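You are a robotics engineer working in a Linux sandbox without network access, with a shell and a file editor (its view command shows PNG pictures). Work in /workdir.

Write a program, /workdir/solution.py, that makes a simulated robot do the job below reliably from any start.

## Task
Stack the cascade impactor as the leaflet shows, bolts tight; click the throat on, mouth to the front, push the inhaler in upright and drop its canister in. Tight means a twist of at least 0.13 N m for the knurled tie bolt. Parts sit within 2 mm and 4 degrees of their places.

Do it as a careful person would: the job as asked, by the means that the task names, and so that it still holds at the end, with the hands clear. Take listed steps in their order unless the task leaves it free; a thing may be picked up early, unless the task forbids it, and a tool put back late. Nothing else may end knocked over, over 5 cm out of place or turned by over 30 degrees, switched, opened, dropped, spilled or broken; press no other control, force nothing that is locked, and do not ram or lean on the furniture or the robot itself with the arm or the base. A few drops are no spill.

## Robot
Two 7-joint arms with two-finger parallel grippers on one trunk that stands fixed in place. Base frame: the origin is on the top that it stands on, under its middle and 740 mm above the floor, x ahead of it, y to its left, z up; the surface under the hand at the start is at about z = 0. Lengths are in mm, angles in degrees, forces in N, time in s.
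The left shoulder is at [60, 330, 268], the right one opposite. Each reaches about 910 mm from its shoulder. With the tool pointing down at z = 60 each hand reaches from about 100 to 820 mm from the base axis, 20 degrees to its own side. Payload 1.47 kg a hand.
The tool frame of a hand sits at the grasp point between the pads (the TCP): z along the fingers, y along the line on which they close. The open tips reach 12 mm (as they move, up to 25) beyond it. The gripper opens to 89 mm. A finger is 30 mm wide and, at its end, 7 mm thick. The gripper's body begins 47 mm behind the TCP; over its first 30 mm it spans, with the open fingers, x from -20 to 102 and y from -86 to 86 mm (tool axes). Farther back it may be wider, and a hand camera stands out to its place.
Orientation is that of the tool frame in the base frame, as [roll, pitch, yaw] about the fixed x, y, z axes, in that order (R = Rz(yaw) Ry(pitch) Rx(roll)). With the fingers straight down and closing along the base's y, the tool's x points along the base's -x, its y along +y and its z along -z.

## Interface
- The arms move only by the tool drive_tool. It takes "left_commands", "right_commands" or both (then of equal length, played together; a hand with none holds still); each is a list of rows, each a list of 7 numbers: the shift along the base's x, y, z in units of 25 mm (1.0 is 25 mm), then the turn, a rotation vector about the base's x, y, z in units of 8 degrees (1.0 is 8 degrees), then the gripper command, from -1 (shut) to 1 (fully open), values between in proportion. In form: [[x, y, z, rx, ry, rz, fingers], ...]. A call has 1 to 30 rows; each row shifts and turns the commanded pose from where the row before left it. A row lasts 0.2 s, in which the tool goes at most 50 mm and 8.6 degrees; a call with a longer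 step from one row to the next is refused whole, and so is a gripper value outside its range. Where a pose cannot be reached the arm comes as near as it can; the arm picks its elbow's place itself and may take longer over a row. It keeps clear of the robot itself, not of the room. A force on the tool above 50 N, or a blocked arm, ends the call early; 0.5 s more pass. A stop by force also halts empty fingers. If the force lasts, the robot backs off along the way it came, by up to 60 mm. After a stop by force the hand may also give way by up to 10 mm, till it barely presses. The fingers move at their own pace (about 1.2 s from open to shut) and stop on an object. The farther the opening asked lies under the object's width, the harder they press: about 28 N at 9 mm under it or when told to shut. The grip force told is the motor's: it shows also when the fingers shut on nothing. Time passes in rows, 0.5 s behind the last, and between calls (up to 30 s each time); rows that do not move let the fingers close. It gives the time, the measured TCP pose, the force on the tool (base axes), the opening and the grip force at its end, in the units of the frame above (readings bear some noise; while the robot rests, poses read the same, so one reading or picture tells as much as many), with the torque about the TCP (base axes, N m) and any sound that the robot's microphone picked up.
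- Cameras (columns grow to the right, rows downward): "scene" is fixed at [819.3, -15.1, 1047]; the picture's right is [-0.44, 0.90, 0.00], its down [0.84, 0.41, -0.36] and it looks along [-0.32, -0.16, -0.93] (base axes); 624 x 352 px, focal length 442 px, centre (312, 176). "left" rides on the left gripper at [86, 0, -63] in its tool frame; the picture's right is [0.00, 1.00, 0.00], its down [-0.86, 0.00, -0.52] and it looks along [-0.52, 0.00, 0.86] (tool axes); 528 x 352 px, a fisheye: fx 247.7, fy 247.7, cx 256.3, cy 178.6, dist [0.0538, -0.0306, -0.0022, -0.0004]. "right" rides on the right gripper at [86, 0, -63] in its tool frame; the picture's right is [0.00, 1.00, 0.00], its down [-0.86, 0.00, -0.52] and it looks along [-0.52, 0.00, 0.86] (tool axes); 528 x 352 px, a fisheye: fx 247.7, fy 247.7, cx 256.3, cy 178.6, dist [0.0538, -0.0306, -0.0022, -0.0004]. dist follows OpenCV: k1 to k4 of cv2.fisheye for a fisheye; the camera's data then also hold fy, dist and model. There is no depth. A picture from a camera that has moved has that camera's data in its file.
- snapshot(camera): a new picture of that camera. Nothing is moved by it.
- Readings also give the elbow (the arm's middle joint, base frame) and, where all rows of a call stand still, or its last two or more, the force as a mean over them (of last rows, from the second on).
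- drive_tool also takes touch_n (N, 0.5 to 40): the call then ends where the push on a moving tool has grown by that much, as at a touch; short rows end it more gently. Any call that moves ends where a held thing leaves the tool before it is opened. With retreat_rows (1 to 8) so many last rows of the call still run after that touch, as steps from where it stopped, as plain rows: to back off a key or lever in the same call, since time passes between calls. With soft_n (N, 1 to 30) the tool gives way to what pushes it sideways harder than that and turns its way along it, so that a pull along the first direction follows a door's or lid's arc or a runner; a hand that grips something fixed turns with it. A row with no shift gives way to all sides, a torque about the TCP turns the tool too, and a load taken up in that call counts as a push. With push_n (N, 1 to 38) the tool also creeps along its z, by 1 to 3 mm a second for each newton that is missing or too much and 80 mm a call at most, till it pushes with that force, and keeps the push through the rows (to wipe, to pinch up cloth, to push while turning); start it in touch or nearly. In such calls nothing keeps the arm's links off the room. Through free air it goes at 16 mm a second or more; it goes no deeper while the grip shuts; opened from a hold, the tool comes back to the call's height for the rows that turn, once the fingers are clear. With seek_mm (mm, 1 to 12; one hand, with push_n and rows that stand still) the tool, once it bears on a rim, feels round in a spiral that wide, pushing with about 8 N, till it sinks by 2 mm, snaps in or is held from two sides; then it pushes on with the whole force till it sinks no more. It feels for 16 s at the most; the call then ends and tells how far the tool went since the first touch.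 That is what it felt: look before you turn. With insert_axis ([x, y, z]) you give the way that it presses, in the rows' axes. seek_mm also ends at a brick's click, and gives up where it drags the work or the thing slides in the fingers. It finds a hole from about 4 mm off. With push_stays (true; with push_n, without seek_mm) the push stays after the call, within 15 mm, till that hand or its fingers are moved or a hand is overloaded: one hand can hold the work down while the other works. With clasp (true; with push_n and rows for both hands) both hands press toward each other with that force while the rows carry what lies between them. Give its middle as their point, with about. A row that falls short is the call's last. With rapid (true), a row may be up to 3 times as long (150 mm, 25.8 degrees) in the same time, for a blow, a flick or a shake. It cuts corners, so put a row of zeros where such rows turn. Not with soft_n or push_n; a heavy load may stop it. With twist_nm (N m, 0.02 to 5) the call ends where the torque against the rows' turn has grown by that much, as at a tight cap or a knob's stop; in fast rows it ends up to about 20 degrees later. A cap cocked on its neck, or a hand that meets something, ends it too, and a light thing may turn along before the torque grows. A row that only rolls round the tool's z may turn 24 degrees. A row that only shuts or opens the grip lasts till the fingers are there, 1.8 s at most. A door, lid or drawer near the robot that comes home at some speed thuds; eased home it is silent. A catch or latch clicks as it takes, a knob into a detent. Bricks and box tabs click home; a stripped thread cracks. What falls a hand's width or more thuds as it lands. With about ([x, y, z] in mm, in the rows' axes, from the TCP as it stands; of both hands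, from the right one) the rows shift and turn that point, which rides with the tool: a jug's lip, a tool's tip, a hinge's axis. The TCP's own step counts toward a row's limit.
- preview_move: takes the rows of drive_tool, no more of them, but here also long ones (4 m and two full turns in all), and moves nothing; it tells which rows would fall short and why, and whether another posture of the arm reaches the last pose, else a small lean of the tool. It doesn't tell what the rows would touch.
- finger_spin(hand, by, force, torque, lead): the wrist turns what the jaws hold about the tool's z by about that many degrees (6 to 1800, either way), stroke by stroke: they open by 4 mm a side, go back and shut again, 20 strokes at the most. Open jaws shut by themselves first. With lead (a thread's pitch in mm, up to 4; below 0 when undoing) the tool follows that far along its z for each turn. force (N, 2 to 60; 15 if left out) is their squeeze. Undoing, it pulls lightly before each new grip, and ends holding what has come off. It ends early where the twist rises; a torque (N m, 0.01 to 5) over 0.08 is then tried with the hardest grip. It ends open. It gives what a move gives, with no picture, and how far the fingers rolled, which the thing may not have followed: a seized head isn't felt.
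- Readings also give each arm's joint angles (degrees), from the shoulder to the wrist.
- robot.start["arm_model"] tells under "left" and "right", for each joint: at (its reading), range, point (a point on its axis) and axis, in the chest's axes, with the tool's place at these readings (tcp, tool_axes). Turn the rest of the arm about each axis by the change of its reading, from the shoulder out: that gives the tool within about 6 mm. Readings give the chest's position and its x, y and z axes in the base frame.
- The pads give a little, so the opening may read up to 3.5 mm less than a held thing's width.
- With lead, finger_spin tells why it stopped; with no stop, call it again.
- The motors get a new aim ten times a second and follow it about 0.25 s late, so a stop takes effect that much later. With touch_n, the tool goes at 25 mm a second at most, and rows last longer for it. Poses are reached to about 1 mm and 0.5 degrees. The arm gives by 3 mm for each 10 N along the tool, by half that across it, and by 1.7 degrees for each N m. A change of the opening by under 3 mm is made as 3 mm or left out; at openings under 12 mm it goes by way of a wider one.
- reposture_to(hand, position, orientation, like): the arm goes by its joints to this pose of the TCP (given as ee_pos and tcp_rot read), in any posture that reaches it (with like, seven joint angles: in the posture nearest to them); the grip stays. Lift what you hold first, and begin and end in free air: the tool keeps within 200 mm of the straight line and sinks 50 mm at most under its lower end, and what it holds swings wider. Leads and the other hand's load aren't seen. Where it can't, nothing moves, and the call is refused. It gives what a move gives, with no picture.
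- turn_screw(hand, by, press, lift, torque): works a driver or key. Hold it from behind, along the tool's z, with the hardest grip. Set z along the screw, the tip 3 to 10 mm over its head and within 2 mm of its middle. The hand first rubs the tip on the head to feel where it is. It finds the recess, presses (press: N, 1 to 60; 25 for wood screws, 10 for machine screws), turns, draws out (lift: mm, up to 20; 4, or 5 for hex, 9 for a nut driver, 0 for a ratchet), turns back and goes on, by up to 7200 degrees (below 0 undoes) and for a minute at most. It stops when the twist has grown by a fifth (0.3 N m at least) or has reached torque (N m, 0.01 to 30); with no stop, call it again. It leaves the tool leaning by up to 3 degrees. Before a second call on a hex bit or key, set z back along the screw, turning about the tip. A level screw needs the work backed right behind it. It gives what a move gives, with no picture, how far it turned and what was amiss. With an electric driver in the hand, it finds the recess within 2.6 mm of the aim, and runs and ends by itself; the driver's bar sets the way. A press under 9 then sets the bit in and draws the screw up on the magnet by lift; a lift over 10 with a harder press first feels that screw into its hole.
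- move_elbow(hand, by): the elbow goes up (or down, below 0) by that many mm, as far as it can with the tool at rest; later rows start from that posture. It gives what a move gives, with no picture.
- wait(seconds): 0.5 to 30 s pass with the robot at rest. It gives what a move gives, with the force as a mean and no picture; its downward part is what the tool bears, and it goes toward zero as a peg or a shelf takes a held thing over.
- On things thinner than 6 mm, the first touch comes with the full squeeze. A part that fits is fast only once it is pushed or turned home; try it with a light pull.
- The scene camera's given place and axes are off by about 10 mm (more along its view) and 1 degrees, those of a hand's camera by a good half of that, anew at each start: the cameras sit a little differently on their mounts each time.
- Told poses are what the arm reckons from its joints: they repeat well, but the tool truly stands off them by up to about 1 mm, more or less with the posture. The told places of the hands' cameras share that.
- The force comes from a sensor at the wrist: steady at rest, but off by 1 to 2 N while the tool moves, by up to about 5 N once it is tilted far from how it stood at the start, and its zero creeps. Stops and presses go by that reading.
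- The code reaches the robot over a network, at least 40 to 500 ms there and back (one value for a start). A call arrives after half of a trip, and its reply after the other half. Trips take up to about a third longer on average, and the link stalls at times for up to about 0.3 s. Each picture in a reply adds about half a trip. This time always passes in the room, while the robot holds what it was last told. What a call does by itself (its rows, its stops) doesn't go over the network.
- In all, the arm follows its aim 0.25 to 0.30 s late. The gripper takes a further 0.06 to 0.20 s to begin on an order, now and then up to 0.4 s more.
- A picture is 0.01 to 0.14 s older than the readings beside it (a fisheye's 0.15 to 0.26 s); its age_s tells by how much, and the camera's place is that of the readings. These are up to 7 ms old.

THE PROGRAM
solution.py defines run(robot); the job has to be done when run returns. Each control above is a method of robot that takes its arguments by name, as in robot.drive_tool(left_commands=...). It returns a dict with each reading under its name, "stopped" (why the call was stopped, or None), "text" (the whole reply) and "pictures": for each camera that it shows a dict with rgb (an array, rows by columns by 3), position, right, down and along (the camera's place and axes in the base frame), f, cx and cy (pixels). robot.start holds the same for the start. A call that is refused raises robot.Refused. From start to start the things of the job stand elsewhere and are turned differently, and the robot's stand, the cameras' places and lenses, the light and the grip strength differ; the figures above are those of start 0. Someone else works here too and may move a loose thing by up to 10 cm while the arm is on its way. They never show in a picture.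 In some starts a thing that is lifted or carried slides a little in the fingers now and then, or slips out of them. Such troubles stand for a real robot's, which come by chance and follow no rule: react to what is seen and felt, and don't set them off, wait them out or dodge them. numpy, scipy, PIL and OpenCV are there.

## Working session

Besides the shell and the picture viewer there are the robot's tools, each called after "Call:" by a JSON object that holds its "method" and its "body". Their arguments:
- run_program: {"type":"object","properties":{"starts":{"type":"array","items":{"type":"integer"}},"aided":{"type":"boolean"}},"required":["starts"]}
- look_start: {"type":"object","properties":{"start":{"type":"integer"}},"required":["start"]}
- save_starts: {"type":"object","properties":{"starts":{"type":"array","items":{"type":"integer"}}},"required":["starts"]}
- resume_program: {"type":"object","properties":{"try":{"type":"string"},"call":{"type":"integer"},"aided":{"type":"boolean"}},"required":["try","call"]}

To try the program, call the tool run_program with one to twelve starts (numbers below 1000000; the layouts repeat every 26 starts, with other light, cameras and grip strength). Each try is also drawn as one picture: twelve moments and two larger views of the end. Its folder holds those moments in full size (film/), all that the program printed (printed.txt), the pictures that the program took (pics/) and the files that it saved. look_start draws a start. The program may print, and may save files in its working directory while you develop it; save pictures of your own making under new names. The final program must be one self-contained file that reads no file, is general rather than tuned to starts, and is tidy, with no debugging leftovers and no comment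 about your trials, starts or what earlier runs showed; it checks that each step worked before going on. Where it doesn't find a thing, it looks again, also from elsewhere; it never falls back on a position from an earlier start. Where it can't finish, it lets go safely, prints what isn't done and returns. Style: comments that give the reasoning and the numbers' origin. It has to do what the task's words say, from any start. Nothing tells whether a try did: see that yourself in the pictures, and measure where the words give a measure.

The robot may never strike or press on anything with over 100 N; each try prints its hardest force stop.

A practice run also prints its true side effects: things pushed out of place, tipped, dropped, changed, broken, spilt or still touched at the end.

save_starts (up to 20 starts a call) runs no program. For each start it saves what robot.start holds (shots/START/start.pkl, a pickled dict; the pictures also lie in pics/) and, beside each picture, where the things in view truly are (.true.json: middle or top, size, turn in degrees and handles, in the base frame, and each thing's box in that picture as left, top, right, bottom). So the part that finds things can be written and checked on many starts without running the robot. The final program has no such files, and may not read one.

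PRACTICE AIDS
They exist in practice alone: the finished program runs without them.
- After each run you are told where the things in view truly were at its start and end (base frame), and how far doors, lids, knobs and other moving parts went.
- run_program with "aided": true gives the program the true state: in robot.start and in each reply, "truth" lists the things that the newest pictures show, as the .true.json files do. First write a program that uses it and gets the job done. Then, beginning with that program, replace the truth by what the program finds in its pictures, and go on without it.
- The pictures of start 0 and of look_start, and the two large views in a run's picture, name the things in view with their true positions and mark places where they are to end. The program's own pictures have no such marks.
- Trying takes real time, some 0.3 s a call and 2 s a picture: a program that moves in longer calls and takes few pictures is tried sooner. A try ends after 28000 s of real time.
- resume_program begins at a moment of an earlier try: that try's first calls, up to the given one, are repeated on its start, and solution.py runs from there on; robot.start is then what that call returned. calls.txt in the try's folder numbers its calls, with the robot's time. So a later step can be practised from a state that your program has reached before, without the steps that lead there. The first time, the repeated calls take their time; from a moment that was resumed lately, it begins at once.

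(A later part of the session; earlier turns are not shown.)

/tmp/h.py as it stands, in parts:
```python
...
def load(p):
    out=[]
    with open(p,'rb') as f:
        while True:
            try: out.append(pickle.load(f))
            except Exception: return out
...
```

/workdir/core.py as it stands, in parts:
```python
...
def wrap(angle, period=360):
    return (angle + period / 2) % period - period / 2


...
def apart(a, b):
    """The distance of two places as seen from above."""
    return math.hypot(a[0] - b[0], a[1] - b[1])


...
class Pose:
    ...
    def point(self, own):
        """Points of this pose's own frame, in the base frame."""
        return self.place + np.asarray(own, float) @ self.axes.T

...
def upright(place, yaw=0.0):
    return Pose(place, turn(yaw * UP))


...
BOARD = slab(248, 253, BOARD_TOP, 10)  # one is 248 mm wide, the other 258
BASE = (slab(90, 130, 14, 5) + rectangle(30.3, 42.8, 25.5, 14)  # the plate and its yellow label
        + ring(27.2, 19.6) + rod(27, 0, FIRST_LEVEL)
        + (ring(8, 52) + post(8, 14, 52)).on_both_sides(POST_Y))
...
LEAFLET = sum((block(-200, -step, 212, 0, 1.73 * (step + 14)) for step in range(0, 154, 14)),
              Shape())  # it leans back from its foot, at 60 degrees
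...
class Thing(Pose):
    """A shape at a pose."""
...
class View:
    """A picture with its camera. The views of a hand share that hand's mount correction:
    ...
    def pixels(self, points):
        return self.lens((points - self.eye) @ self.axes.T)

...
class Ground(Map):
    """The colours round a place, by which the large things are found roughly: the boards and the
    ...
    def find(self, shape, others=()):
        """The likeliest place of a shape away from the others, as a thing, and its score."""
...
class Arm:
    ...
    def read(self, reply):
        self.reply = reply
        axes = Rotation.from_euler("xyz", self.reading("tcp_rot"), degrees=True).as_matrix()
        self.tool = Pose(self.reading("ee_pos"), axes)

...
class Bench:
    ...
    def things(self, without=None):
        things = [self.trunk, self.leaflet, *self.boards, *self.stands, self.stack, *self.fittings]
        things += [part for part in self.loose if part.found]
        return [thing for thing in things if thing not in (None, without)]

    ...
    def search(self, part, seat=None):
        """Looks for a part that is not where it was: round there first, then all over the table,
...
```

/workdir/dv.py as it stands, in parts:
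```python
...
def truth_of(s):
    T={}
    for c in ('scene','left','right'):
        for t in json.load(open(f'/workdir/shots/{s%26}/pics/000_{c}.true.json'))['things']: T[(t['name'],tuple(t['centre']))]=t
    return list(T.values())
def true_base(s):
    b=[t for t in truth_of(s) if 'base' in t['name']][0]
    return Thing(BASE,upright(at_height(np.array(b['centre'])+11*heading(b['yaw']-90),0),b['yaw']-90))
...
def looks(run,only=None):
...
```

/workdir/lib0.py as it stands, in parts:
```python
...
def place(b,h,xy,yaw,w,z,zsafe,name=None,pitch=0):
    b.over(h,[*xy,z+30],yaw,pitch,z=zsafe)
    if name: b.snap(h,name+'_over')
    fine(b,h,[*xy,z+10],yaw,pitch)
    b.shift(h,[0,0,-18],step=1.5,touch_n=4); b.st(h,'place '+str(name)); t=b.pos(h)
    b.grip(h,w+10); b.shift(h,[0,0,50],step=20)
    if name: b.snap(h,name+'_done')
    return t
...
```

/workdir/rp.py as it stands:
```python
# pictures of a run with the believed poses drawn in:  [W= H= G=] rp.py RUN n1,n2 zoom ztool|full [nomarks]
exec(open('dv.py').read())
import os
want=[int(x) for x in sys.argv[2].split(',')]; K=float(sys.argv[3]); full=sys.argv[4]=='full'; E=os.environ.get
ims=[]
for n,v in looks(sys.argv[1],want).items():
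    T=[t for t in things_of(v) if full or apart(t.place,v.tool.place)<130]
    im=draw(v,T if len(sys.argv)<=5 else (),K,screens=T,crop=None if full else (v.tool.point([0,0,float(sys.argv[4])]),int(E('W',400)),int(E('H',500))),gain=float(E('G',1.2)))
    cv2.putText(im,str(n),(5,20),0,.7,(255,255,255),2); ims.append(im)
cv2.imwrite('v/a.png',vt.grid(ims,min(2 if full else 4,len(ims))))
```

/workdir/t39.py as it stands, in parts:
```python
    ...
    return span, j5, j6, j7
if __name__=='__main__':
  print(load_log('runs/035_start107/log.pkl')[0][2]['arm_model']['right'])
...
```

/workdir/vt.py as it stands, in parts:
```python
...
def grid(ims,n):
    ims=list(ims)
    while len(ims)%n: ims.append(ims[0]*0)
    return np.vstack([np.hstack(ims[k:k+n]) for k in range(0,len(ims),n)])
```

```bash
cd /workdir; grep -n "STEP put the bolts in" -A40 runs/046_start222/trace.txt | cut -c1-220; ls runs/046_start222/pics | tail -50
```

```text
295:[324 600] STEP put the bolts in
296-[324 600] plan bolt left toll 1 take 3 goal 0 total 3 lean 6 6 roll -18 -27 21.80 [ 519.23 -141.23   49.  ] tilt 0 0
297-[326 605]    see bolt [ 0.21 -0.4   0.  ] 0.00 0.84
298-[328 607]    see bolt [0.27 0.15 0.  ] 0.00 0.78
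299-[333 614]    gripped 21.90 27.90 [-0.55  0.61  0.29]
300-[334 614]    see bolt [0.21 0.26 0.  ] 0.00 0.85
301-[337 624]    elbow left [ 62.  38. -31.  58.  22.  83. -36.] [ 56.  36. -19.  58.  14.  82. -33.] None
302-[339 625]    see bolt [-0.42  0.28  0.  ] 0.00 0.89
303-[339 625]    stack [516.45 -97.65] 3.19 0.87
304-[339 625]    see cone [ 0.18 -0.48  0.  ] -0.64 0.86
305-[345 638]    stop stopped in row 10 (left hand): touch None 21.90
306-[345 638]    felt [-0.93 -0.3   0.45] [-1.1 -2.  -2.4]
307-[346 640]    settled [-0.92 -0.31  0.35] tool [-0.01  0.    0.1 ] [ 0.  -0.   0.3] [-0.7 -0.8  2.6]
308-[349 643]    stack [517.41 -96.82] 2.76 0.93
309-[349 643]    see cone [ 0.43 -1.07  0.  ] -1.00 0.85
310-[349 643]    see bolt [ 0.22 -0.01  0.  ] 0.00 0.88
311-[349 643]    seated [ 0.15 -0.17  0.  ]
312-[349 643] plan bolt left toll 0 take 2 goal 0 total 3 lean 0 0 roll -2 116 21.80 [518.39 -55.21  49.  ] tilt 0 0
313-[351 649]    see bolt [0.55 0.06 0.  ] 0.00 0.93
314-[353 652]    see bolt [-0.16 -0.26  0.  ] 0.00 0.88
315-[357 658]    gripped 21.60 28.50 [-0.68  0.74 -0.68]
316-[358 658]    see bolt [0.23 0.4  0.  ] 0.00 0.90
317-[362 666]    see bolt [-0.51 -0.24  0.  ] 0.00 0.86
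318-[362 666]    stack [517.2  -98.05] 2.69 0.85
319-[362 666]    see cone [0.49 1.23 0.  ] -0.23 0.87
320-[368 679]    stop stopped in row 9 (left hand): touch None 21.60
321-[368 679]    felt [-3.72 -0.49  0.49] [ 2.2 -1.2 -1.2]
322-[369 681]    settled [-3.72 -0.49  0.49] tool [0. 0. 0.] [-0.  -0.  -0.1] [ 2.1 -1.7  1.8]
323-[372 684]    stack [517.64 -97.67] 2.48 0.78
324-[372 684]    see cone [-2.27 -0.26  0.  ] -6.01 0.67
325-[372 684]    see bolt [-1.86  0.42  0.  ] 0.00 0.44
326-[372 684]    seated [-0. -0.  0.]
327-[372 684] search bolt [521.7  -55.31   0.  ]
328-[380 708]    board [-0.9  -1.16  0.  ] -0.03 0.81 0.78
329-[380 708]    candidate [589.35   6.25   3.55] tilt 89 yaw -3 0.59 3.55 -14.56
330-[380 708] search bolt [ 540. -140.    0.]
331-[386 739]    board [0.47 1.45 0.  ] 0.11 0.78 0.76
332-[386 739]    candidate [534.98  45.24  64.2 ] tilt 134 yaw 110 0.57 0.00 -39.29
333-[386 739]    candidate [581.33   4.89   9.19] tilt 74 yaw -6 0.56 9.19 -17.91
334-[386 739]    candidate [595.82   5.53   3.6 ] tilt 92 yaw -1 0.57 3.60 -16.60
335-[386 739]    candidate [589.49   5.61   4.26] tilt 89 yaw -2 0.57 4.26 -13.79
502_left.json
502_left.png
504_left.json
504_left.png
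507_left.json
507_left.png
510_left.json
510_left.png
514_right.json
514_right.png
516_right.json
516_right.png
518_right.json
518_right.png
523_left.json
523_left.png
526_left.json
526_left.png
530_left.json
530_left.png
533_right.json
533_right.png
536_right.json
536_right.png
538_right.json
538_right.png
540_right.json
540_right.png
542_right.json
542_right.png
544_right.json
544_right.png
546_right.json
546_right.png
548_right.json
548_right.png
550_right.json
550_right.png
552_right.json
552_right.png
555_right.json
555_right.png
557_right.json
557_right.png
559_right.json
559_right.png
561_right.json
561_right.png
563_right.json
563_right.png
```

```bash
cd /workdir; python3 - <<'E'
exec(open('dv.py').read())
L=looks('046_start222')
print([(n,v.side) for n,v in L.items() if 336<n<520])
E
python3 rp.py 046_start222 362,372,481,483 2 full
```

```text
[(339, 'left'), (349, 'left'), (351, 'left'), (353, 'left'), (358, 'left'), (362, 'left'), (372, 'left'), (376, 'right'), (378, 'right'), (380, 'right'), (382, 'right'), (384, 'right'), (386, 'right'), (389, 'left'), (391, 'left'), (394, 'left'), (397, 'right'), (399, 'right'), (402, 'right'), (405, 'right'), (407, 'right'), (410, 'right'), (412, 'right'), (415, 'right'), (417, 'right'), (420, 'left'), (422, 'left'), (424, 'left'), (427, 'right'), (429, 'right'), (431, 'right'), (433, 'right'), (435, 'right'), (437, 'right'), (439, 'right'), (441, 'right'), (444, 'right'), (447, 'left'), (449, 'left'), (451, 'left'), (453, 'left'), (456, 'left'), (459, 'left'), (462, 'right'), (464, 'right'), (466, 'right'), (471, 'left'), (474, 'left'), (477, 'left'), (480, 'right'), (483, 'right'), (485, 'right'), (487, 'right'), (489, 'right'), (491, 'right'), (493, 'right'), (495, 'right'), (497, 'right'), (499, 'right'), (501, 'right'),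 (503, 'right'), (505, 'right'), (507, 'right'), (509, 'right')]
```

View /workdir/runs/046_start210/pics/000_scene.png

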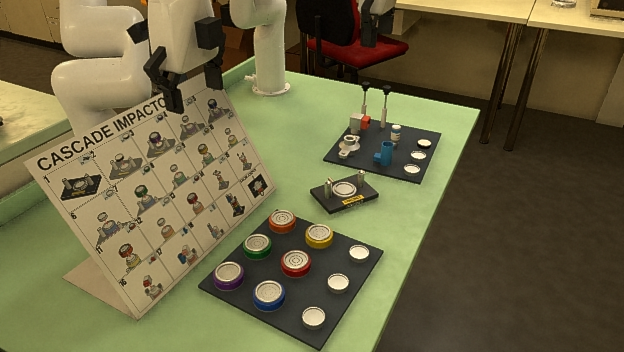

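```bash
cd /workdir; python3 - <<'E'
exec(open('dv.py').read())
for t in truth_of(2): print(t['name'],t['centre'],t.get('size'),t.get('yaw'))
print(json.load(open('runs/046_start210/pics/000_scene.json')))
E
ls shots; cat t47.py | head -40
```

```text
impactor base [504.0, -92.0, 26.0] [130.0, 112.0, 52.0] 56.0
black filter cassette [616.0, 189.0, 14.0] [36.0, 36.0, 12.0] 93.0
purple impactor stage [433.0, -428.0, 19.0] [54.0, 54.0, 22.0] 87.0
collection cup [620.0, 121.0, 14.0] [36.0, 36.0, 12.0] 93.0
blue impactor stage [520.0, -433.0, 19.0] [54.0, 54.0, 22.0] 87.0
collection cup [623.0, 53.0, 14.0] [36.0, 36.0, 12.0] 93.0
green impactor stage [438.0, -342.0, 19.0] [54.0, 54.0, 22.0] 87.0
collection cup [617.0, -267.0, 14.0] [36.0, 36.0, 12.0] 87.0
yellow impactor stage [530.0, -261.0, 19.0] [54.0, 54.0, 22.0] 87.0
collection cup [612.0, -352.0, 14.0] [36.0, 36.0, 12.0] 87.0
orange impactor stage [443.0, -256.0, 19.0] [54.0, 54.0, 22.0] 87.0
collection cup [607.0, -437.0, 14.0] [36.0, 36.0, 12.0] 87.0
red impactor stage [525.0, -347.0, 19.0] [54.0, 54.0, 22.0] 87.0
inlet cone [449.0, 80.0, 26.0] [108.0, 54.0, 36.0] 93.0
test inhaler [546.0, 62.0, 36.0] [29.0, 45.0, 56.0] 93.0
test canister [545.0, 159.0, 36.0] [23.0, 23.0, 55.0] 93.0
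{'position': [823.8, -858.8, 624.8], 'right': [0.8901, 0.4557, 0.0], 'down': [0.2619, -0.5116, -0.8183], 'along': [-0.3729, 0.7284, -0.5748], 'f': 447.7, 'cx': 312.0, 'cy': 176.0, 'age_s': 0.075}
0
1
10
11
12
13
14
15
16
17
18
19
2
20
21
22
23
24
25
3
4
5
6
7
8
9
# regression of the search on recorded wide scans: t47.py [indices]
exec(open('dv.py').read())
CASES=[('036_start107','cone',(55,57,59),(508,-5,22)),('036_start107','cone',(68,70,72),(508,-5,22)),('036_start107','cone',(83,85,87),(508,-5,22)),
('036_start107','canister',(219,221,224),(597,31,19)),('036_start109','inhaler',(233,235,237),(621,7,23)),('036_start109','inhaler',(246,248,251),(621,7,23)),
('036_start109','bolt',(49,51,53),(444,33,26)),('036_start109','bolt',(78,80,82),(444,33,26)),('036_start108','throat',(50,52,55),(421,-47,25)),('036_start111','throat',(133,135,138),(513,21,30)),
('036_start107','cone',(61,63,66),(508,-5,22)),('036_start107','canister',(227,229,231),(597,31,19)),('036_start109','bolt',(84,86,88),(444,33,26)),
('035_start107','blue stage',(51,53,55),(420,-80,27)),('035_start107','blue stage',(81,83,85),(420,-50,10)),('035_start107','blue stage',(87,89,91),(420,-50,10)),
('035_start107','cup',(158,160,162),(360,70,18)),('035_start107','cup',(186,188,190),(360,70,6)),('035_start107','cup',(192,195,197),(360,70,6)),('031_start102','orange stage',(271,273,275),(504,-114,125))]
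import os
if not os.environ.get('V'): trace=lambda *a:None
ims=[]
for i in [int(x) for x in sys.argv[1].split(',')] if len(sys.argv)>1 else range(len(CASES)):
    run,name,ns,true=CASES[i]; true=np.array(true,float)
    L=looks(run,ns); vs=[L[n] for n in ns]; J=job_of(run); set_state(J,vs[0].state)
    arm=J.arms[vs[0].side=='right']; mid=np.mean([v.tool.place for v in vs],0)
    P=[p for p in _parts(J) if p.kind.name==name and p in J.loose]; lost=[p for p in P if not p.found]
    part=min(lost or P,key=lambda p:apart(p.middle,mid)); part.found=False
    wide=mid[2]>220
    t=time.time(); area=Area(arm,vs,at_height(mid if wide else true,0),200 if wide else 20,2 if wide else 1)
    C=J.candidates(part,area,None,0.5)
    print(i,run,name,ns,'off %.0f z %.0f'%(apart(mid,true),mid[2]),'time %.0f'%(time.time()-t))
    for c in C[:4]:
        b=borne_out(vs,c,J.screens(c)); print('    ','OK ' if apart(c.middle,true)<15 else 'bad',c.middle,round(c.tilt),round(bearing(c.axes[:,2])),round(c.yaw),b.sum(),len(b),area.bears_out(c,part.kind.patches))
    sys.stdout.flush()
    for v in vs:
        c=C[0].middle if C else true
        ims.append(draw(v,C[:1],260/(2.6*part.shape.radius*v.focal[0]/length(c-v.eye)),crop=(c,260,260)))
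cv2.imwrite(os.environ.get('O','v/a.png'),vt.grid(ims,6))
```

View /workdir/v/a.png

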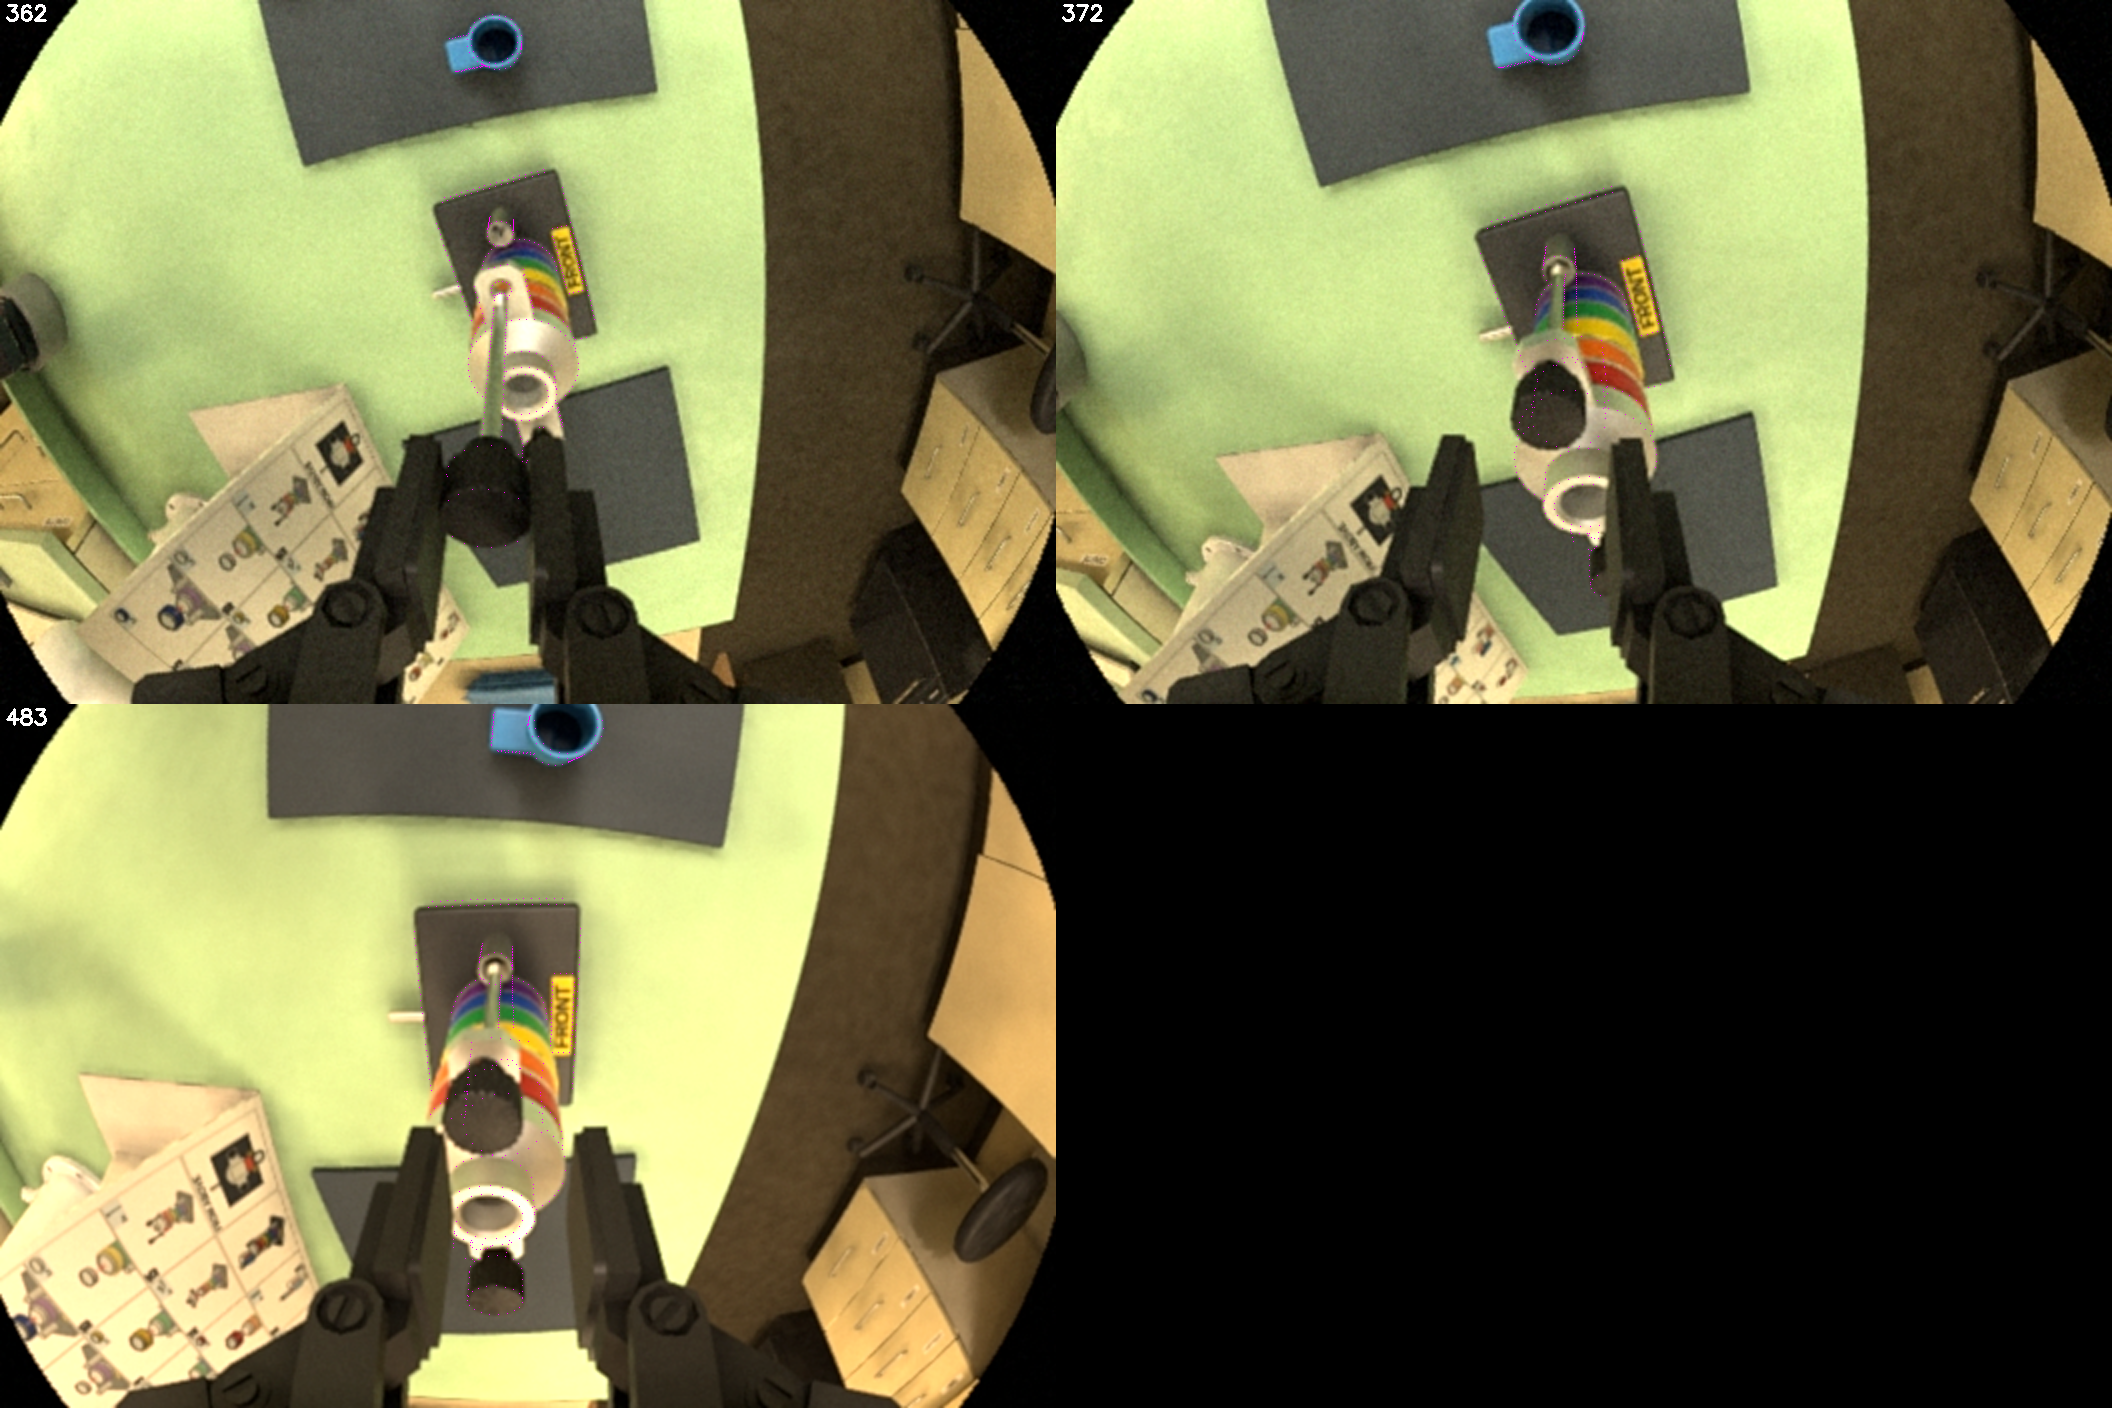

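```bash
cd /workdir; cat > t55.py <<'E'
# large things in all recorded scene pictures
exec(open('dv.py').read())
import glob, re
from PIL import Image
def scenes():
    seen=set()
    for f in sorted(glob.glob('shots/*/pics/000_scene.png'))+sorted(glob.glob('runs/*/pics/000_scene.png')):
        m=re.search(r'shots/(\d+)|start(\d+)',f); 
        if not m: continue
        s=int(m.group(1) or m.group(2))
        if s in seen: continue
        seen.add(s); p=json.load(open(f[:-3]+'json')); p['rgb']=np.array(Image.open(f).convert('RGB'))
        yield s,p
if __name__=='__main__':
  for s,p in sorted(scenes(),key=lambda x:(x[0]%26,x[0])):
    g=Ground([View(p)],np.array([400,-50,0]),500); things=[];sc=[]
    for shape in (BOARD,BOARD,BASE,LEAFLET):
        t,x=g.find(shape,things); things.append(t); sc.append(x)
    l=things[3]; t2,x2=g.find(LEAFLET,things); b=true_base(s)
    print(s%26,s,np.array(sc),'leaflet',l.place[:2],round(l.yaw),'2nd',t2.place[:2],round(t2.yaw),round(float(x2),2),'base',b.place[:2].round(),round(b.yaw),'err',round(apart(b.place,things[2].place)),'cam',np.round(p['position']),flush=True)
E
python3 t55.py
```

```text
0 0 [0.73 0.73 1.05 0.85] leaflet [ 332. -390.] 0 2nd [ 332. -198.] 0 0.55 base [ 540. -101.] -15 err 9 cam [ 819.  -15. 1047.]
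0 104 [0.77 0.7  0.98 0.82] leaflet [ 352. -362.] 3 2nd [ 356. -534.] 0 0.53 base [ 540. -101.] -15 err 22 cam [ 787. -242. 1058.]
1 1 [0.89 0.79 1.05 0.72] leaflet [ 368. -274.] -3 2nd [ 356. -446.] -3 0.58 base [538. -89.] 13 err 17 cam [ 852. -223. 1005.]
1 105 [0.71 0.65 0.84 0.76] leaflet [ 380. -254.] -3 2nd [ 820. -318.] 0 0.71 base [538. -89.] 13 err 21 cam [1238.  658.  871.]
2 2 [0.75 0.74 1.04 0.8 ] leaflet [ 336. -386.] -3 2nd [ 344. -214.] 0 0.53 base [513. -98.] -34 err 21 cam [ 856.   41. 1014.]
2 28 [0.79 0.7  1.06 0.75] leaflet [ 352. -378.] -3 2nd [ 364. -206.] -3 0.52 base [513. -98.] -34 err 3 cam [ 921. -229. 1375.]
2 210 [0.65 0.62 0.74 0.85] leaflet [88. 98.] 48 2nd [224. -22.] 48 0.84 base [513. -98.] -34 err 5 cam [ 824. -859.  625.]
3 3 [0.89 0.65 1.05 0.89] leaflet [ 320. -322.] 0 2nd [ 316. -538.] 0 0.47 base [ 546. -106.] -17 err 6 cam [ 745. -187. 1054.]
3 107 [0.8  0.56 0.81 0.88] leaflet [ 344. -326.] 0 2nd [152. -18.] 63 0.75 base [ 546. -106.] -17 err 9 cam [ 955. -683.  741.]
4 4 [0.7  0.66 0.92 0.94] leaflet [ 352. -374.] 0 2nd [156. -90.] 69 0.83 base [528. -95.] 1 err 8 cam [1004. -588.  826.]
4 108 [0.83 0.71 0.85 0.8 ] leaflet [ 384. -374.] -3 2nd [ 376. -546.] -3 0.51 base [528. -95.] 1 err 42 cam [ 852. -302. 1023.]
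5 5 [0.78 0.7  1.02 0.8 ] leaflet [ 356. -310.] -6 2nd [364. 210.] 45 0.49 base [ 547. -112.] 1 err 20 cam [ 778.  -53. 1027.]
5 109 [0.75 0.65 0.83 0.86] leaflet [ 332. -318.] -6 2nd [96. 38.] 60 0.83 base [ 547. -112.] 1 err 18 cam [ 847. -602.  844.]
6 6 [0.71 0.67 0.8  0.83] leaflet [ 400. -422.] 51 2nd [ 268. -314.] 51 0.48 base [368. -91.] 48 err 17 cam [1004. -404.  744.]
6 136 [0.88 0.37 0.74 0.81] leaflet [ 356. -426.] 51 2nd [ 224. -318.] 51 0.47 base [368. -91.] 48 err 25 cam [ 708. -162. 1006.]
7 7 [0.67 0.59 0.81 0.85] leaflet [ 360. -402.] -3 2nd [-32.  -6.] 63 0.74 base [ 504. -103.] 12 err 30 cam [1051. -691.  702.]
7 111 [0.83 0.65 1.01 0.84] leaflet [ 328. -374.] -3 2nd [ 332. -202.] 0 0.53 base [ 504. -103.] 12 err 12 cam [924. 232. 929.]
8 8 [0.86 0.75 0.95 0.57] leaflet [ 352. -374.] -3 2nd [208. 250.] 33 0.45 base [ 523. -118.] 11 err 3 cam [ 965. -278. 1369.]
8 216 [0.86 0.82 0.88 0.81] leaflet [ 356. -390.] -3 2nd [ 368. -218.] -3 0.48 base [ 523. -118.] 11 err 12 cam [ 831. -203. 1048.]
9 9 [0.88 0.72 0.98 0.72] leaflet [ 356. -278.] 0 2nd [ 360. -450.] 0 0.63 base [536. -77.] 3 err 5 cam [ 789. -146. 1038.]
9 217 [0.85 0.78 1.05 0.76] leaflet [ 344. -290.] 0 2nd [ 344. -462.] 0 0.63 base [536. -77.] 3 err 15 cam [ 852.  -28. 1010.]
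10 10 [0.81 0.76 1.04 0.88] leaflet [ 376. -266.] 0 2nd [376. -94.] 0 0.5 base [ 546. -103.] -10 err 32 cam [ 767. -305. 1010.]
10 218 [0.88 0.74 0.99 0.89] leaflet [ 324. -326.] 0 2nd [ 328. -498.] 0 0.54 base [ 546. -103.] -10 err 35 cam [ 994. -246. 1319.]
11 11 [0.76 0.64 0.85 0.84] leaflet [ 404. -430.] 36 2nd [128. 334.] 36 0.5 base [386. -96.] 59 err 8 cam [ 995. -365.  820.]
11 141 [0.79 0.61 0.98 0.83] leaflet [ 400. -418.] 36 2nd [ 296. -278.] 36 0.49 base [386. -96.] 59 err 26 cam [ 895. -150. 1347.]
12 12 [0.88 0.68 1.04 0.84] leaflet [ 348. -294.] 6 2nd [ 364. -466.] 6 0.51 base [511. -96.] 18 err 9 cam [ 794.  -54. 1007.]
12 220 [0.87 0.79 1.05 0.84] leaflet [ 364. -302.] 6 2nd [ 384. -474.] 6 0.52 base [511. -96.] 18 err 20 cam [ 832. -216.  987.]
13 13 [0.73 0.71 0.99 0.8 ] leaflet [ 356. -278.] 6 2nd [ 368. -458.] 3 0.5 base [545. -61.] -32 err 24 cam [ 784. -311. 1018.]
13 39 [0.84 0.75 1.04 0.83] leaflet [ 340. -298.] 3 2nd [ 344. -482.] 0 0.53 base [545. -61.] -32 err 9 cam [ 811.   11. 1043.]
13 221 [0.79 0.71 0.98 0.82] leaflet [ 356. -278.] 3 2nd [ 248. -514.] -69 0.58 base [545. -61.] -32 err 25 cam [ 761. -243. 1043.]
14 14 [0.81 0.69 0.97 0.82] leaflet [ 348. -398.] -3 2nd [276. 202.] 30 0.49 base [516. -98.] 3 err 21 cam [ 966. -280. 1367.]
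14 222 [0.68 0.56 1.02 0.82] leaflet [ 332. -398.] -3 2nd [ 336. -226.] 0 0.53 base [516. -98.] 3 err 9 cam [ 807.   34. 1042.]
15 15 [0.7  0.69 1.03 0.9 ] leaflet [ 304. -326.] 0 2nd [ 308. -154.] 0 0.57 base [533. -75.] 7 err 21 cam [1070.  542. 1111.]
15 223 [0.79 0.78 1.02 0.94] leaflet [ 312. -346.] 0 2nd [ 312. -174.] 0 0.54 base [533. -75.] 7 err 18 cam [ 872. -243. 1013.]
16 16 [0.85 0.69 1.02 0.8 ] leaflet [ 352. -274.] -6 2nd [ 372. -102.] -6 0.47 base [ 543. -117.] 3 err 27 cam [ 819.  -32. 1014.]
17 17 [0.79 0.66 0.86 0.86] leaflet [ 348. -294.] -6 2nd [204. -30.] 69 0.68 base [531.  18.] 14 err 22 cam [ 771. -321. 1026.]
18 18 [0.74 0.6  0.83 0.82] leaflet [ 352. -290.] 6 2nd [168.   6.] 60 0.78 base [ 508. -128.] 5 err 18 cam [ 894. -663.  728.]
19 19 [0.78 0.71 1.02 0.78] leaflet [ 388. -418.] -3 2nd [ 396. -246.] -3 0.52 base [513. -95.] 16 err 39 cam [ 803. -310. 1045.]
20 20 [0.7  0.68 0.94 0.84] leaflet [ 388. -322.] 6 2nd [ 404. -494.] 6 0.53 base [551. -71.] 6 err 31 cam [852. 346. 869.]
21 21 [0.81 0.72 1.03 0.9 ] leaflet [ 288. -370.] 0 2nd [ 288. -198.] 0 0.53 base [511. -90.] 18 err 32 cam [ 802.  -88. 1049.]
22 22 [0.83 0.65 0.96 0.81] leaflet [ 352. -374.] 0 2nd [ 352. -546.] 0 0.5 base [507. -91.] 9 err 7 cam [ 850. -220. 1036.]
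23 23 [0.7  0.66 1.02 0.85] leaflet [ 364. -258.] 6 2nd [ 384. -470.] -51 0.54 base [548. -86.] -3 err 20 cam [926. 427. 757.]
23 101 [0.68 0.49 0.83 0.84] leaflet [ 352. -278.] 9 2nd [140.   6.] 69 0.71 base [548. -86.] -3 err 17 cam [ 888. -566.  834.]
24 24 [0.74 0.74 0.98 0.75] leaflet [ 332. -318.] 6 2nd [ 344. -502.] 0 0.64 base [ 503. -114.] 2 err 13 cam [783.  39. 988.]
24 50 [0.86 0.78 1.02 0.78] leaflet [ 340. -282.] 3 2nd [ 352. -454.] 3 0.51 base [ 503. -114.] 2 err 10 cam [ 753. -139. 1015.]
24 102 [0.77 0.75 0.9  0.8 ] leaflet [ 332. -282.] 6 2nd [ 344. -454.] 3 0.51 base [ 503. -114.] 2 err 17 cam [ 802. -343.  960.]
25 25 [0.73 0.57 0.86 0.77] leaflet [ 324. -338.] 6 2nd [ 52. -22.] 66 0.69 base [ 519. -113.] 18 err 19 cam [1013. -654.  723.]
25 77 [0.86 0.77 1.05 0.86] leaflet [ 380. -322.] 6 2nd [ 368. -102.] 0 0.58 base [ 519. -113.] 18 err 46 cam [ 882.   62. 1362.]
25 103 [0.82 0.71 1.02 0.83] leaflet [ 344. -330.] 6 2nd [ 364. -514.] 6 0.49 base [ 519. -113.] 18 err 11 cam [ 927. -270. 1353.]
```

Call:
{"method": "save_starts", "body": {"starts": [300,301,302,303,304,305,306,307,308,309,310,311,312,313,314,315,316,317,318,319]}}

```text
shots/300: start.pkl, pics/000_scene.true.json, pics/000_right.true.json, pics/000_left.true.json
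shots/301: start.pkl, pics/000_scene.true.json, pics/000_right.true.json, pics/000_left.true.json
shots/302: start.pkl, pics/000_scene.true.json, pics/000_right.true.json, pics/000_left.true.json
shots/303: start.pkl, pics/000_scene.true.json, pics/000_right.true.json, pics/000_left.true.json
shots/304: start.pkl, pics/000_scene.true.json, pics/000_right.true.json, pics/000_left.true.json
shots/305: start.pkl, pics/000_scene.true.json, pics/000_right.true.json, pics/000_left.true.json
shots/306: start.pkl, pics/000_scene.true.json, pics/000_right.true.json, pics/000_left.true.json
shots/307: start.pkl, pics/000_scene.true.json, pics/000_right.true.json, pics/000_left.true.json
shots/308: start.pkl, pics/000_scene.true.json, pics/000_right.true.json, pics/000_left.true.json
shots/309: start.pkl, pics/000_scene.true.json, pics/000_right.true.json, pics/000_left.true.json
shots/310: start.pkl, pics/000_scene.true.json, pics/000_right.true.json, pics/000_left.true.json
shots/311: start.pkl, pics/000_scene.true.json, pics/000_right.true.json, pics/000_left.true.json
shots/312: start.pkl, pics/000_scene.true.json, pics/000_right.true.json, pics/000_left.true.json
shots/313: start.pkl, pics/000_scene.true.json, pics/000_right.true.json, pics/000_left.true.json
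shots/314: start.pkl, pics/000_scene.true.json, pics/000_right.true.json, pics/000_left.true.json
shots/315: start.pkl, pics/000_scene.true.json, pics/000_right.true.json, pics/000_left.true.json
shots/316: start.pkl, pics/000_scene.true.json, pics/000_right.true.json, pics/000_left.true.json
shots/317: start.pkl, pics/000_scene.true.json, pics/000_right.true.json, pics/000_left.true.json
shots/318: start.pkl, pics/000_scene.true.json, pics/000_right.true.json, pics/000_left.true.json
shots/319: start.pkl, pics/000_scene.true.json, pics/000_right.true.json, pics/000_left.true.json
```

```bash
ls /workdir/shots | wc -l
```

```text
46
```

Call:
{"method": "save_starts", "body": {"starts": [320,321,322,323,324,325,326,327,328,329,330,331,332,333,334,335,336,337,338,339]}}

```text
shots/320: start.pkl, pics/000_scene.true.json, pics/000_right.true.json, pics/000_left.true.json
shots/321: start.pkl, pics/000_scene.true.json, pics/000_right.true.json, pics/000_left.true.json
shots/322: start.pkl, pics/000_scene.true.json, pics/000_right.true.json, pics/000_left.true.json
shots/323: start.pkl, pics/000_scene.true.json, pics/000_right.true.json, pics/000_left.true.json
shots/324: start.pkl, pics/000_scene.true.json, pics/000_right.true.json, pics/000_left.true.json
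shots/325: start.pkl, pics/000_scene.true.json, pics/000_right.true.json, pics/000_left.true.json
shots/326: start.pkl, pics/000_scene.true.json, pics/000_right.true.json, pics/000_left.true.json
shots/327: start.pkl, pics/000_scene.true.json, pics/000_right.true.json, pics/000_left.true.json
shots/328: start.pkl, pics/000_scene.true.json, pics/000_right.true.json, pics/000_left.true.json
shots/329: start.pkl, pics/000_scene.true.json, pics/000_right.true.json, pics/000_left.true.json
shots/330: start.pkl, pics/000_scene.true.json, pics/000_right.true.json, pics/000_left.true.json
shots/331: start.pkl, pics/000_scene.true.json, pics/000_right.true.json, pics/000_left.true.json
shots/332: start.pkl, pics/000_scene.true.json, pics/000_right.true.json, pics/000_left.true.json
shots/333: start.pkl, pics/000_scene.true.json, pics/000_right.true.json, pics/000_left.true.json
shots/334: start.pkl, pics/000_scene.true.json, pics/000_right.true.json, pics/000_left.true.json
shots/335: start.pkl, pics/000_scene.true.json, pics/000_right.true.json, pics/000_left.true.json
shots/336: start.pkl, pics/000_scene.true.json, pics/000_right.true.json, pics/000_left.true.json
shots/337: start.pkl, pics/000_scene.true.json, pics/000_right.true.json, pics/000_left.true.json
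shots/338: start.pkl, pics/000_scene.true.json, pics/000_right.true.json, pics/000_left.true.json
shots/339: start.pkl, pics/000_scene.true.json, pics/000_right.true.json, pics/000_left.true.json
```

Call:
{"method": "save_starts", "body": {"starts": [340,341,342,343,344,345,346,347,348,349,350,351,352,353,354,355,356,357,358,359]}}

```text
shots/340: start.pkl, pics/000_scene.true.json, pics/000_right.true.json, pics/000_left.true.json
shots/341: start.pkl, pics/000_scene.true.json, pics/000_right.true.json, pics/000_left.true.json
shots/342: start.pkl, pics/000_scene.true.json, pics/000_right.true.json, pics/000_left.true.json
shots/343: start.pkl, pics/000_scene.true.json, pics/000_right.true.json, pics/000_left.true.json
shots/344: start.pkl, pics/000_scene.true.json, pics/000_right.true.json, pics/000_left.true.json
shots/345: start.pkl, pics/000_scene.true.json, pics/000_right.true.json, pics/000_left.true.json
shots/346: start.pkl, pics/000_scene.true.json, pics/000_right.true.json, pics/000_left.true.json
shots/347: start.pkl, pics/000_scene.true.json, pics/000_right.true.json, pics/000_left.true.json
shots/348: start.pkl, pics/000_scene.true.json, pics/000_right.true.json, pics/000_left.true.json
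shots/349: start.pkl, pics/000_scene.true.json, pics/000_right.true.json, pics/000_left.true.json
shots/350: start.pkl, pics/000_scene.true.json, pics/000_right.true.json, pics/000_left.true.json
shots/351: start.pkl, pics/000_scene.true.json, pics/000_right.true.json, pics/000_left.true.json
shots/352: start.pkl, pics/000_scene.true.json, pics/000_right.true.json, pics/000_left.true.json
shots/353: start.pkl, pics/000_scene.true.json, pics/000_right.true.json, pics/000_left.true.json
shots/354: start.pkl, pics/000_scene.true.json, pics/000_right.true.json, pics/000_left.true.json
shots/355: start.pkl, pics/000_scene.true.json, pics/000_right.true.json, pics/000_left.true.json
shots/356: start.pkl, pics/000_scene.true.json, pics/000_right.true.json, pics/000_left.true.json
shots/357: start.pkl, pics/000_scene.true.json, pics/000_right.true.json, pics/000_left.true.json
shots/358: start.pkl, pics/000_scene.true.json, pics/000_right.true.json, pics/000_left.true.json
shots/359: start.pkl, pics/000_scene.true.json, pics/000_right.true.json, pics/000_left.true.json
```

Call:
{"method": "save_starts", "body": {"starts": [360,361,362,363,364,365,366,367,368,369,370,371,372,373,374,375,376,377,378,379]}}

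```text
shots/360: start.pkl, pics/000_scene.true.json, pics/000_right.true.json, pics/000_left.true.json
shots/361: start.pkl, pics/000_scene.true.json, pics/000_right.true.json, pics/000_left.true.json
shots/362: start.pkl, pics/000_scene.true.json, pics/000_right.true.json, pics/000_left.true.json
shots/363: start.pkl, pics/000_scene.true.json, pics/000_right.true.json, pics/000_left.true.json
shots/364: start.pkl, pics/000_scene.true.json, pics/000_right.true.json, pics/000_left.true.json
shots/365: start.pkl, pics/000_scene.true.json, pics/000_right.true.json, pics/000_left.true.json
shots/366: start.pkl, pics/000_scene.true.json, pics/000_right.true.json, pics/000_left.true.json
shots/367: start.pkl, pics/000_scene.true.json, pics/000_right.true.json, pics/000_left.true.json
shots/368: start.pkl, pics/000_scene.true.json, pics/000_right.true.json, pics/000_left.true.json
shots/369: start.pkl, pics/000_scene.true.json, pics/000_right.true.json, pics/000_left.true.json
shots/370: start.pkl, pics/000_scene.true.json, pics/000_right.true.json, pics/000_left.true.json
shots/371: start.pkl, pics/000_scene.true.json, pics/000_right.true.json, pics/000_left.true.json
shots/372: start.pkl, pics/000_scene.true.json, pics/000_right.true.json, pics/000_left.true.json
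shots/373: start.pkl, pics/000_scene.true.json, pics/000_right.true.json, pics/000_left.true.json
shots/374: start.pkl, pics/000_scene.true.json, pics/000_right.true.json, pics/000_left.true.json
shots/375: start.pkl, pics/000_scene.true.json, pics/000_right.true.json, pics/000_left.true.json
shots/376: start.pkl, pics/000_scene.true.json, pics/000_right.true.json, pics/000_left.true.json
shots/377: start.pkl, pics/000_scene.true.json, pics/000_right.true.json, pics/000_left.true.json
shots/378: start.pkl, pics/000_scene.true.json, pics/000_right.true.json, pics/000_left.true.json
shots/379: start.pkl, pics/000_scene.true.json, pics/000_right.true.json, pics/000_left.true.json
```

```bash
ls /workdir/shots | wc -l
```

```text
106
```

```bash
cd /workdir; cat > t56.py <<'E'
# large things in all recorded scene pictures: t56.py part nparts
exec(open('dv.py').read())
import glob, re
from PIL import Image
def scenes():
    seen=set()
    for f in sorted(glob.glob('shots/*/pics/000_scene.png'))+sorted(glob.glob('runs/*/pics/000_scene.png')):
        m=re.search(r'shots/(\d+)|start(\d+)',f); 
        if not m: continue
        s=int(m.group(1) or m.group(2))
        if s in seen: continue
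        seen.add(s); p=json.load(open(f[:-3]+'json')); p['rgb']=np.array(Image.open(f).convert('RGB'))
        yield s,p
if __name__=='__main__':
  out={}
  for s,p in sorted(scenes(),key=lambda x:(x[0]%26,x[0]))[int(sys.argv[1])::2]:
    g=Ground([View(p)],np.array([400,-50,0]),500); things=[];sc=[]
    for shape in (BOARD,BOARD,BASE,LEAFLET):
        t,x=g.find(shape,things); things.append(t); sc.append(x)
    out[s]=([(t.place,t.yaw) for t in things],sc,p['position'])
  pickle.dump(out,open(f'/tmp/large{sys.argv[1]}.pkl','wb'))
E
export OMP_NUM_THREADS=1; time (python3 t56.py 0 & python3 t56.py 1; wait)
cat > t57.py <<'E'
exec(open('dv.py').read())
R={**pickle.load(open('/tmp/large0.pkl','rb')),**pickle.load(open('/tmp/large1.pkl','rb'))}
for l in range(26):
    S=[s for s in sorted(R) if s%26==l]
    P={s:np.array([[*p[:2],y] for p,y in sorted(R[s][0][:2],key=lambda t:-t[0][1])+R[s][0][2:]]) for s in S}
    M=np.median(list(P.values()),0)
    for s in S:
        e=np.hypot(*(P[s]-M).T[:2]); y=np.abs(wrap(P[s][:,2]-M[:,2],np.array([90,90,360,360])))
        if e.max()>55 or y.max()>10 or min(R[s][1])<0.55: print(l,s,'err',e.round(),'yaw',y.round(),np.array(R[s][1]),np.round(R[s][2]))
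print(len(R))
E
python3 t57.py
```

```text
2 210 err [ 17.  17.  10. 536.] yaw [ 2.  0.  6. 51.] [0.65 0.62 0.74 0.85] [ 824. -859.  625.]
6 136 err [24. 20.  9. 24.] yaw [0. 0. 0. 0.] [0.88 0.37 0.74 0.81] [ 708. -162. 1006.]
6 318 err [ 4.  4. 16.  0.] yaw [0. 0. 0. 0.] [0.82 0.43 1.02 0.86] [ 717. -178.  994.]
6 344 err [  9.  12. 367.  14.] yaw [  0.   0. 114.   0.] [0.59 0.47 0.32 0.84] [ 405.  119. 1037.]
9 347 err [14.  4. 14. 14.] yaw [0. 0. 0. 3.] [0.69 0.54 0.91 0.83] [1006. -510.  823.]
11 323 err [45. 20. 56. 29.] yaw [3. 3. 0. 3.] [0.58 0.49 0.62 0.77] [1342. -710.  779.]
11 349 err [17. 11. 17. 18.] yaw [3. 0. 0. 0.] [0.72 0.47 0.94 0.79] [ 710. -138. 1043.]
16 302 err [ 33.  41.  32. 541.] yaw [0. 0. 0. 6.] [0.71 0.71 1.   0.88] [1240.  756. 1379.]
19 19 err [38. 26. 36. 65.] yaw [0. 3. 0. 0.] [0.78 0.71 1.02 0.78] [ 803. -310. 1045.]
19 305 err [ 16.  12.  13. 304.] yaw [ 0.  0.  0. 69.] [0.72 0.68 0.97 0.84] [1012. -621.  810.]
23 101 err [0. 0. 0. 0.] yaw [0. 0. 0. 3.] [0.68 0.49 0.83 0.84] [ 888. -566.  834.]
23 309 err [ 6.  9. 13. 11.] yaw [0. 0. 0. 3.] [0.73 0.47 0.77 0.85] [1126. -560.  622.]
129
real	2m39.115s
user	5m7.918s
sys	0m0.867s
```

```bash
cd /workdir; cat > t58.py <<'E'
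exec(open('t56.py').read().split("if __name__")[0])
want=[int(x) for x in sys.argv[1].split(',')]; ims=[]
R={**pickle.load(open('/tmp/large0.pkl','rb')),**pickle.load(open('/tmp/large1.pkl','rb'))}
for s,p in scenes():
    if s in want:
        v=View(p); im=cv2.resize(p['rgb'][:,:,::-1].copy(),None,fx=1.5,fy=1.5)
        for shape,(pl,y) in zip((BOARD,BOARD,BASE,LEAFLET),R[s][0]):
            t=Thing(shape,upright(pl,y))
            if shape is LEAFLET: P=t.point([[0,-212,0],[0,212,0],[-150,212,260],[-150,-212,260]])
            else:
                x0,x1,y0,y1,_,z=shape.blocks[0]; P=t.point([[x0,y0,z],[x1,y0,z],[x1,y1,z],[x0,y1,z]])
            cv2.polylines(im,[np.int32(v.pixels(P)*1.5)],True,(255,0,255),1)
        cv2.putText(im,str(s),(5,20),0,.7,(0,0,255),2); ims.append(im)
cv2.imwrite('v/a.png',vt.grid(ims,2))
E
python3 t58.py 344,302,305,323,136,309
```

```text
(no output)
```

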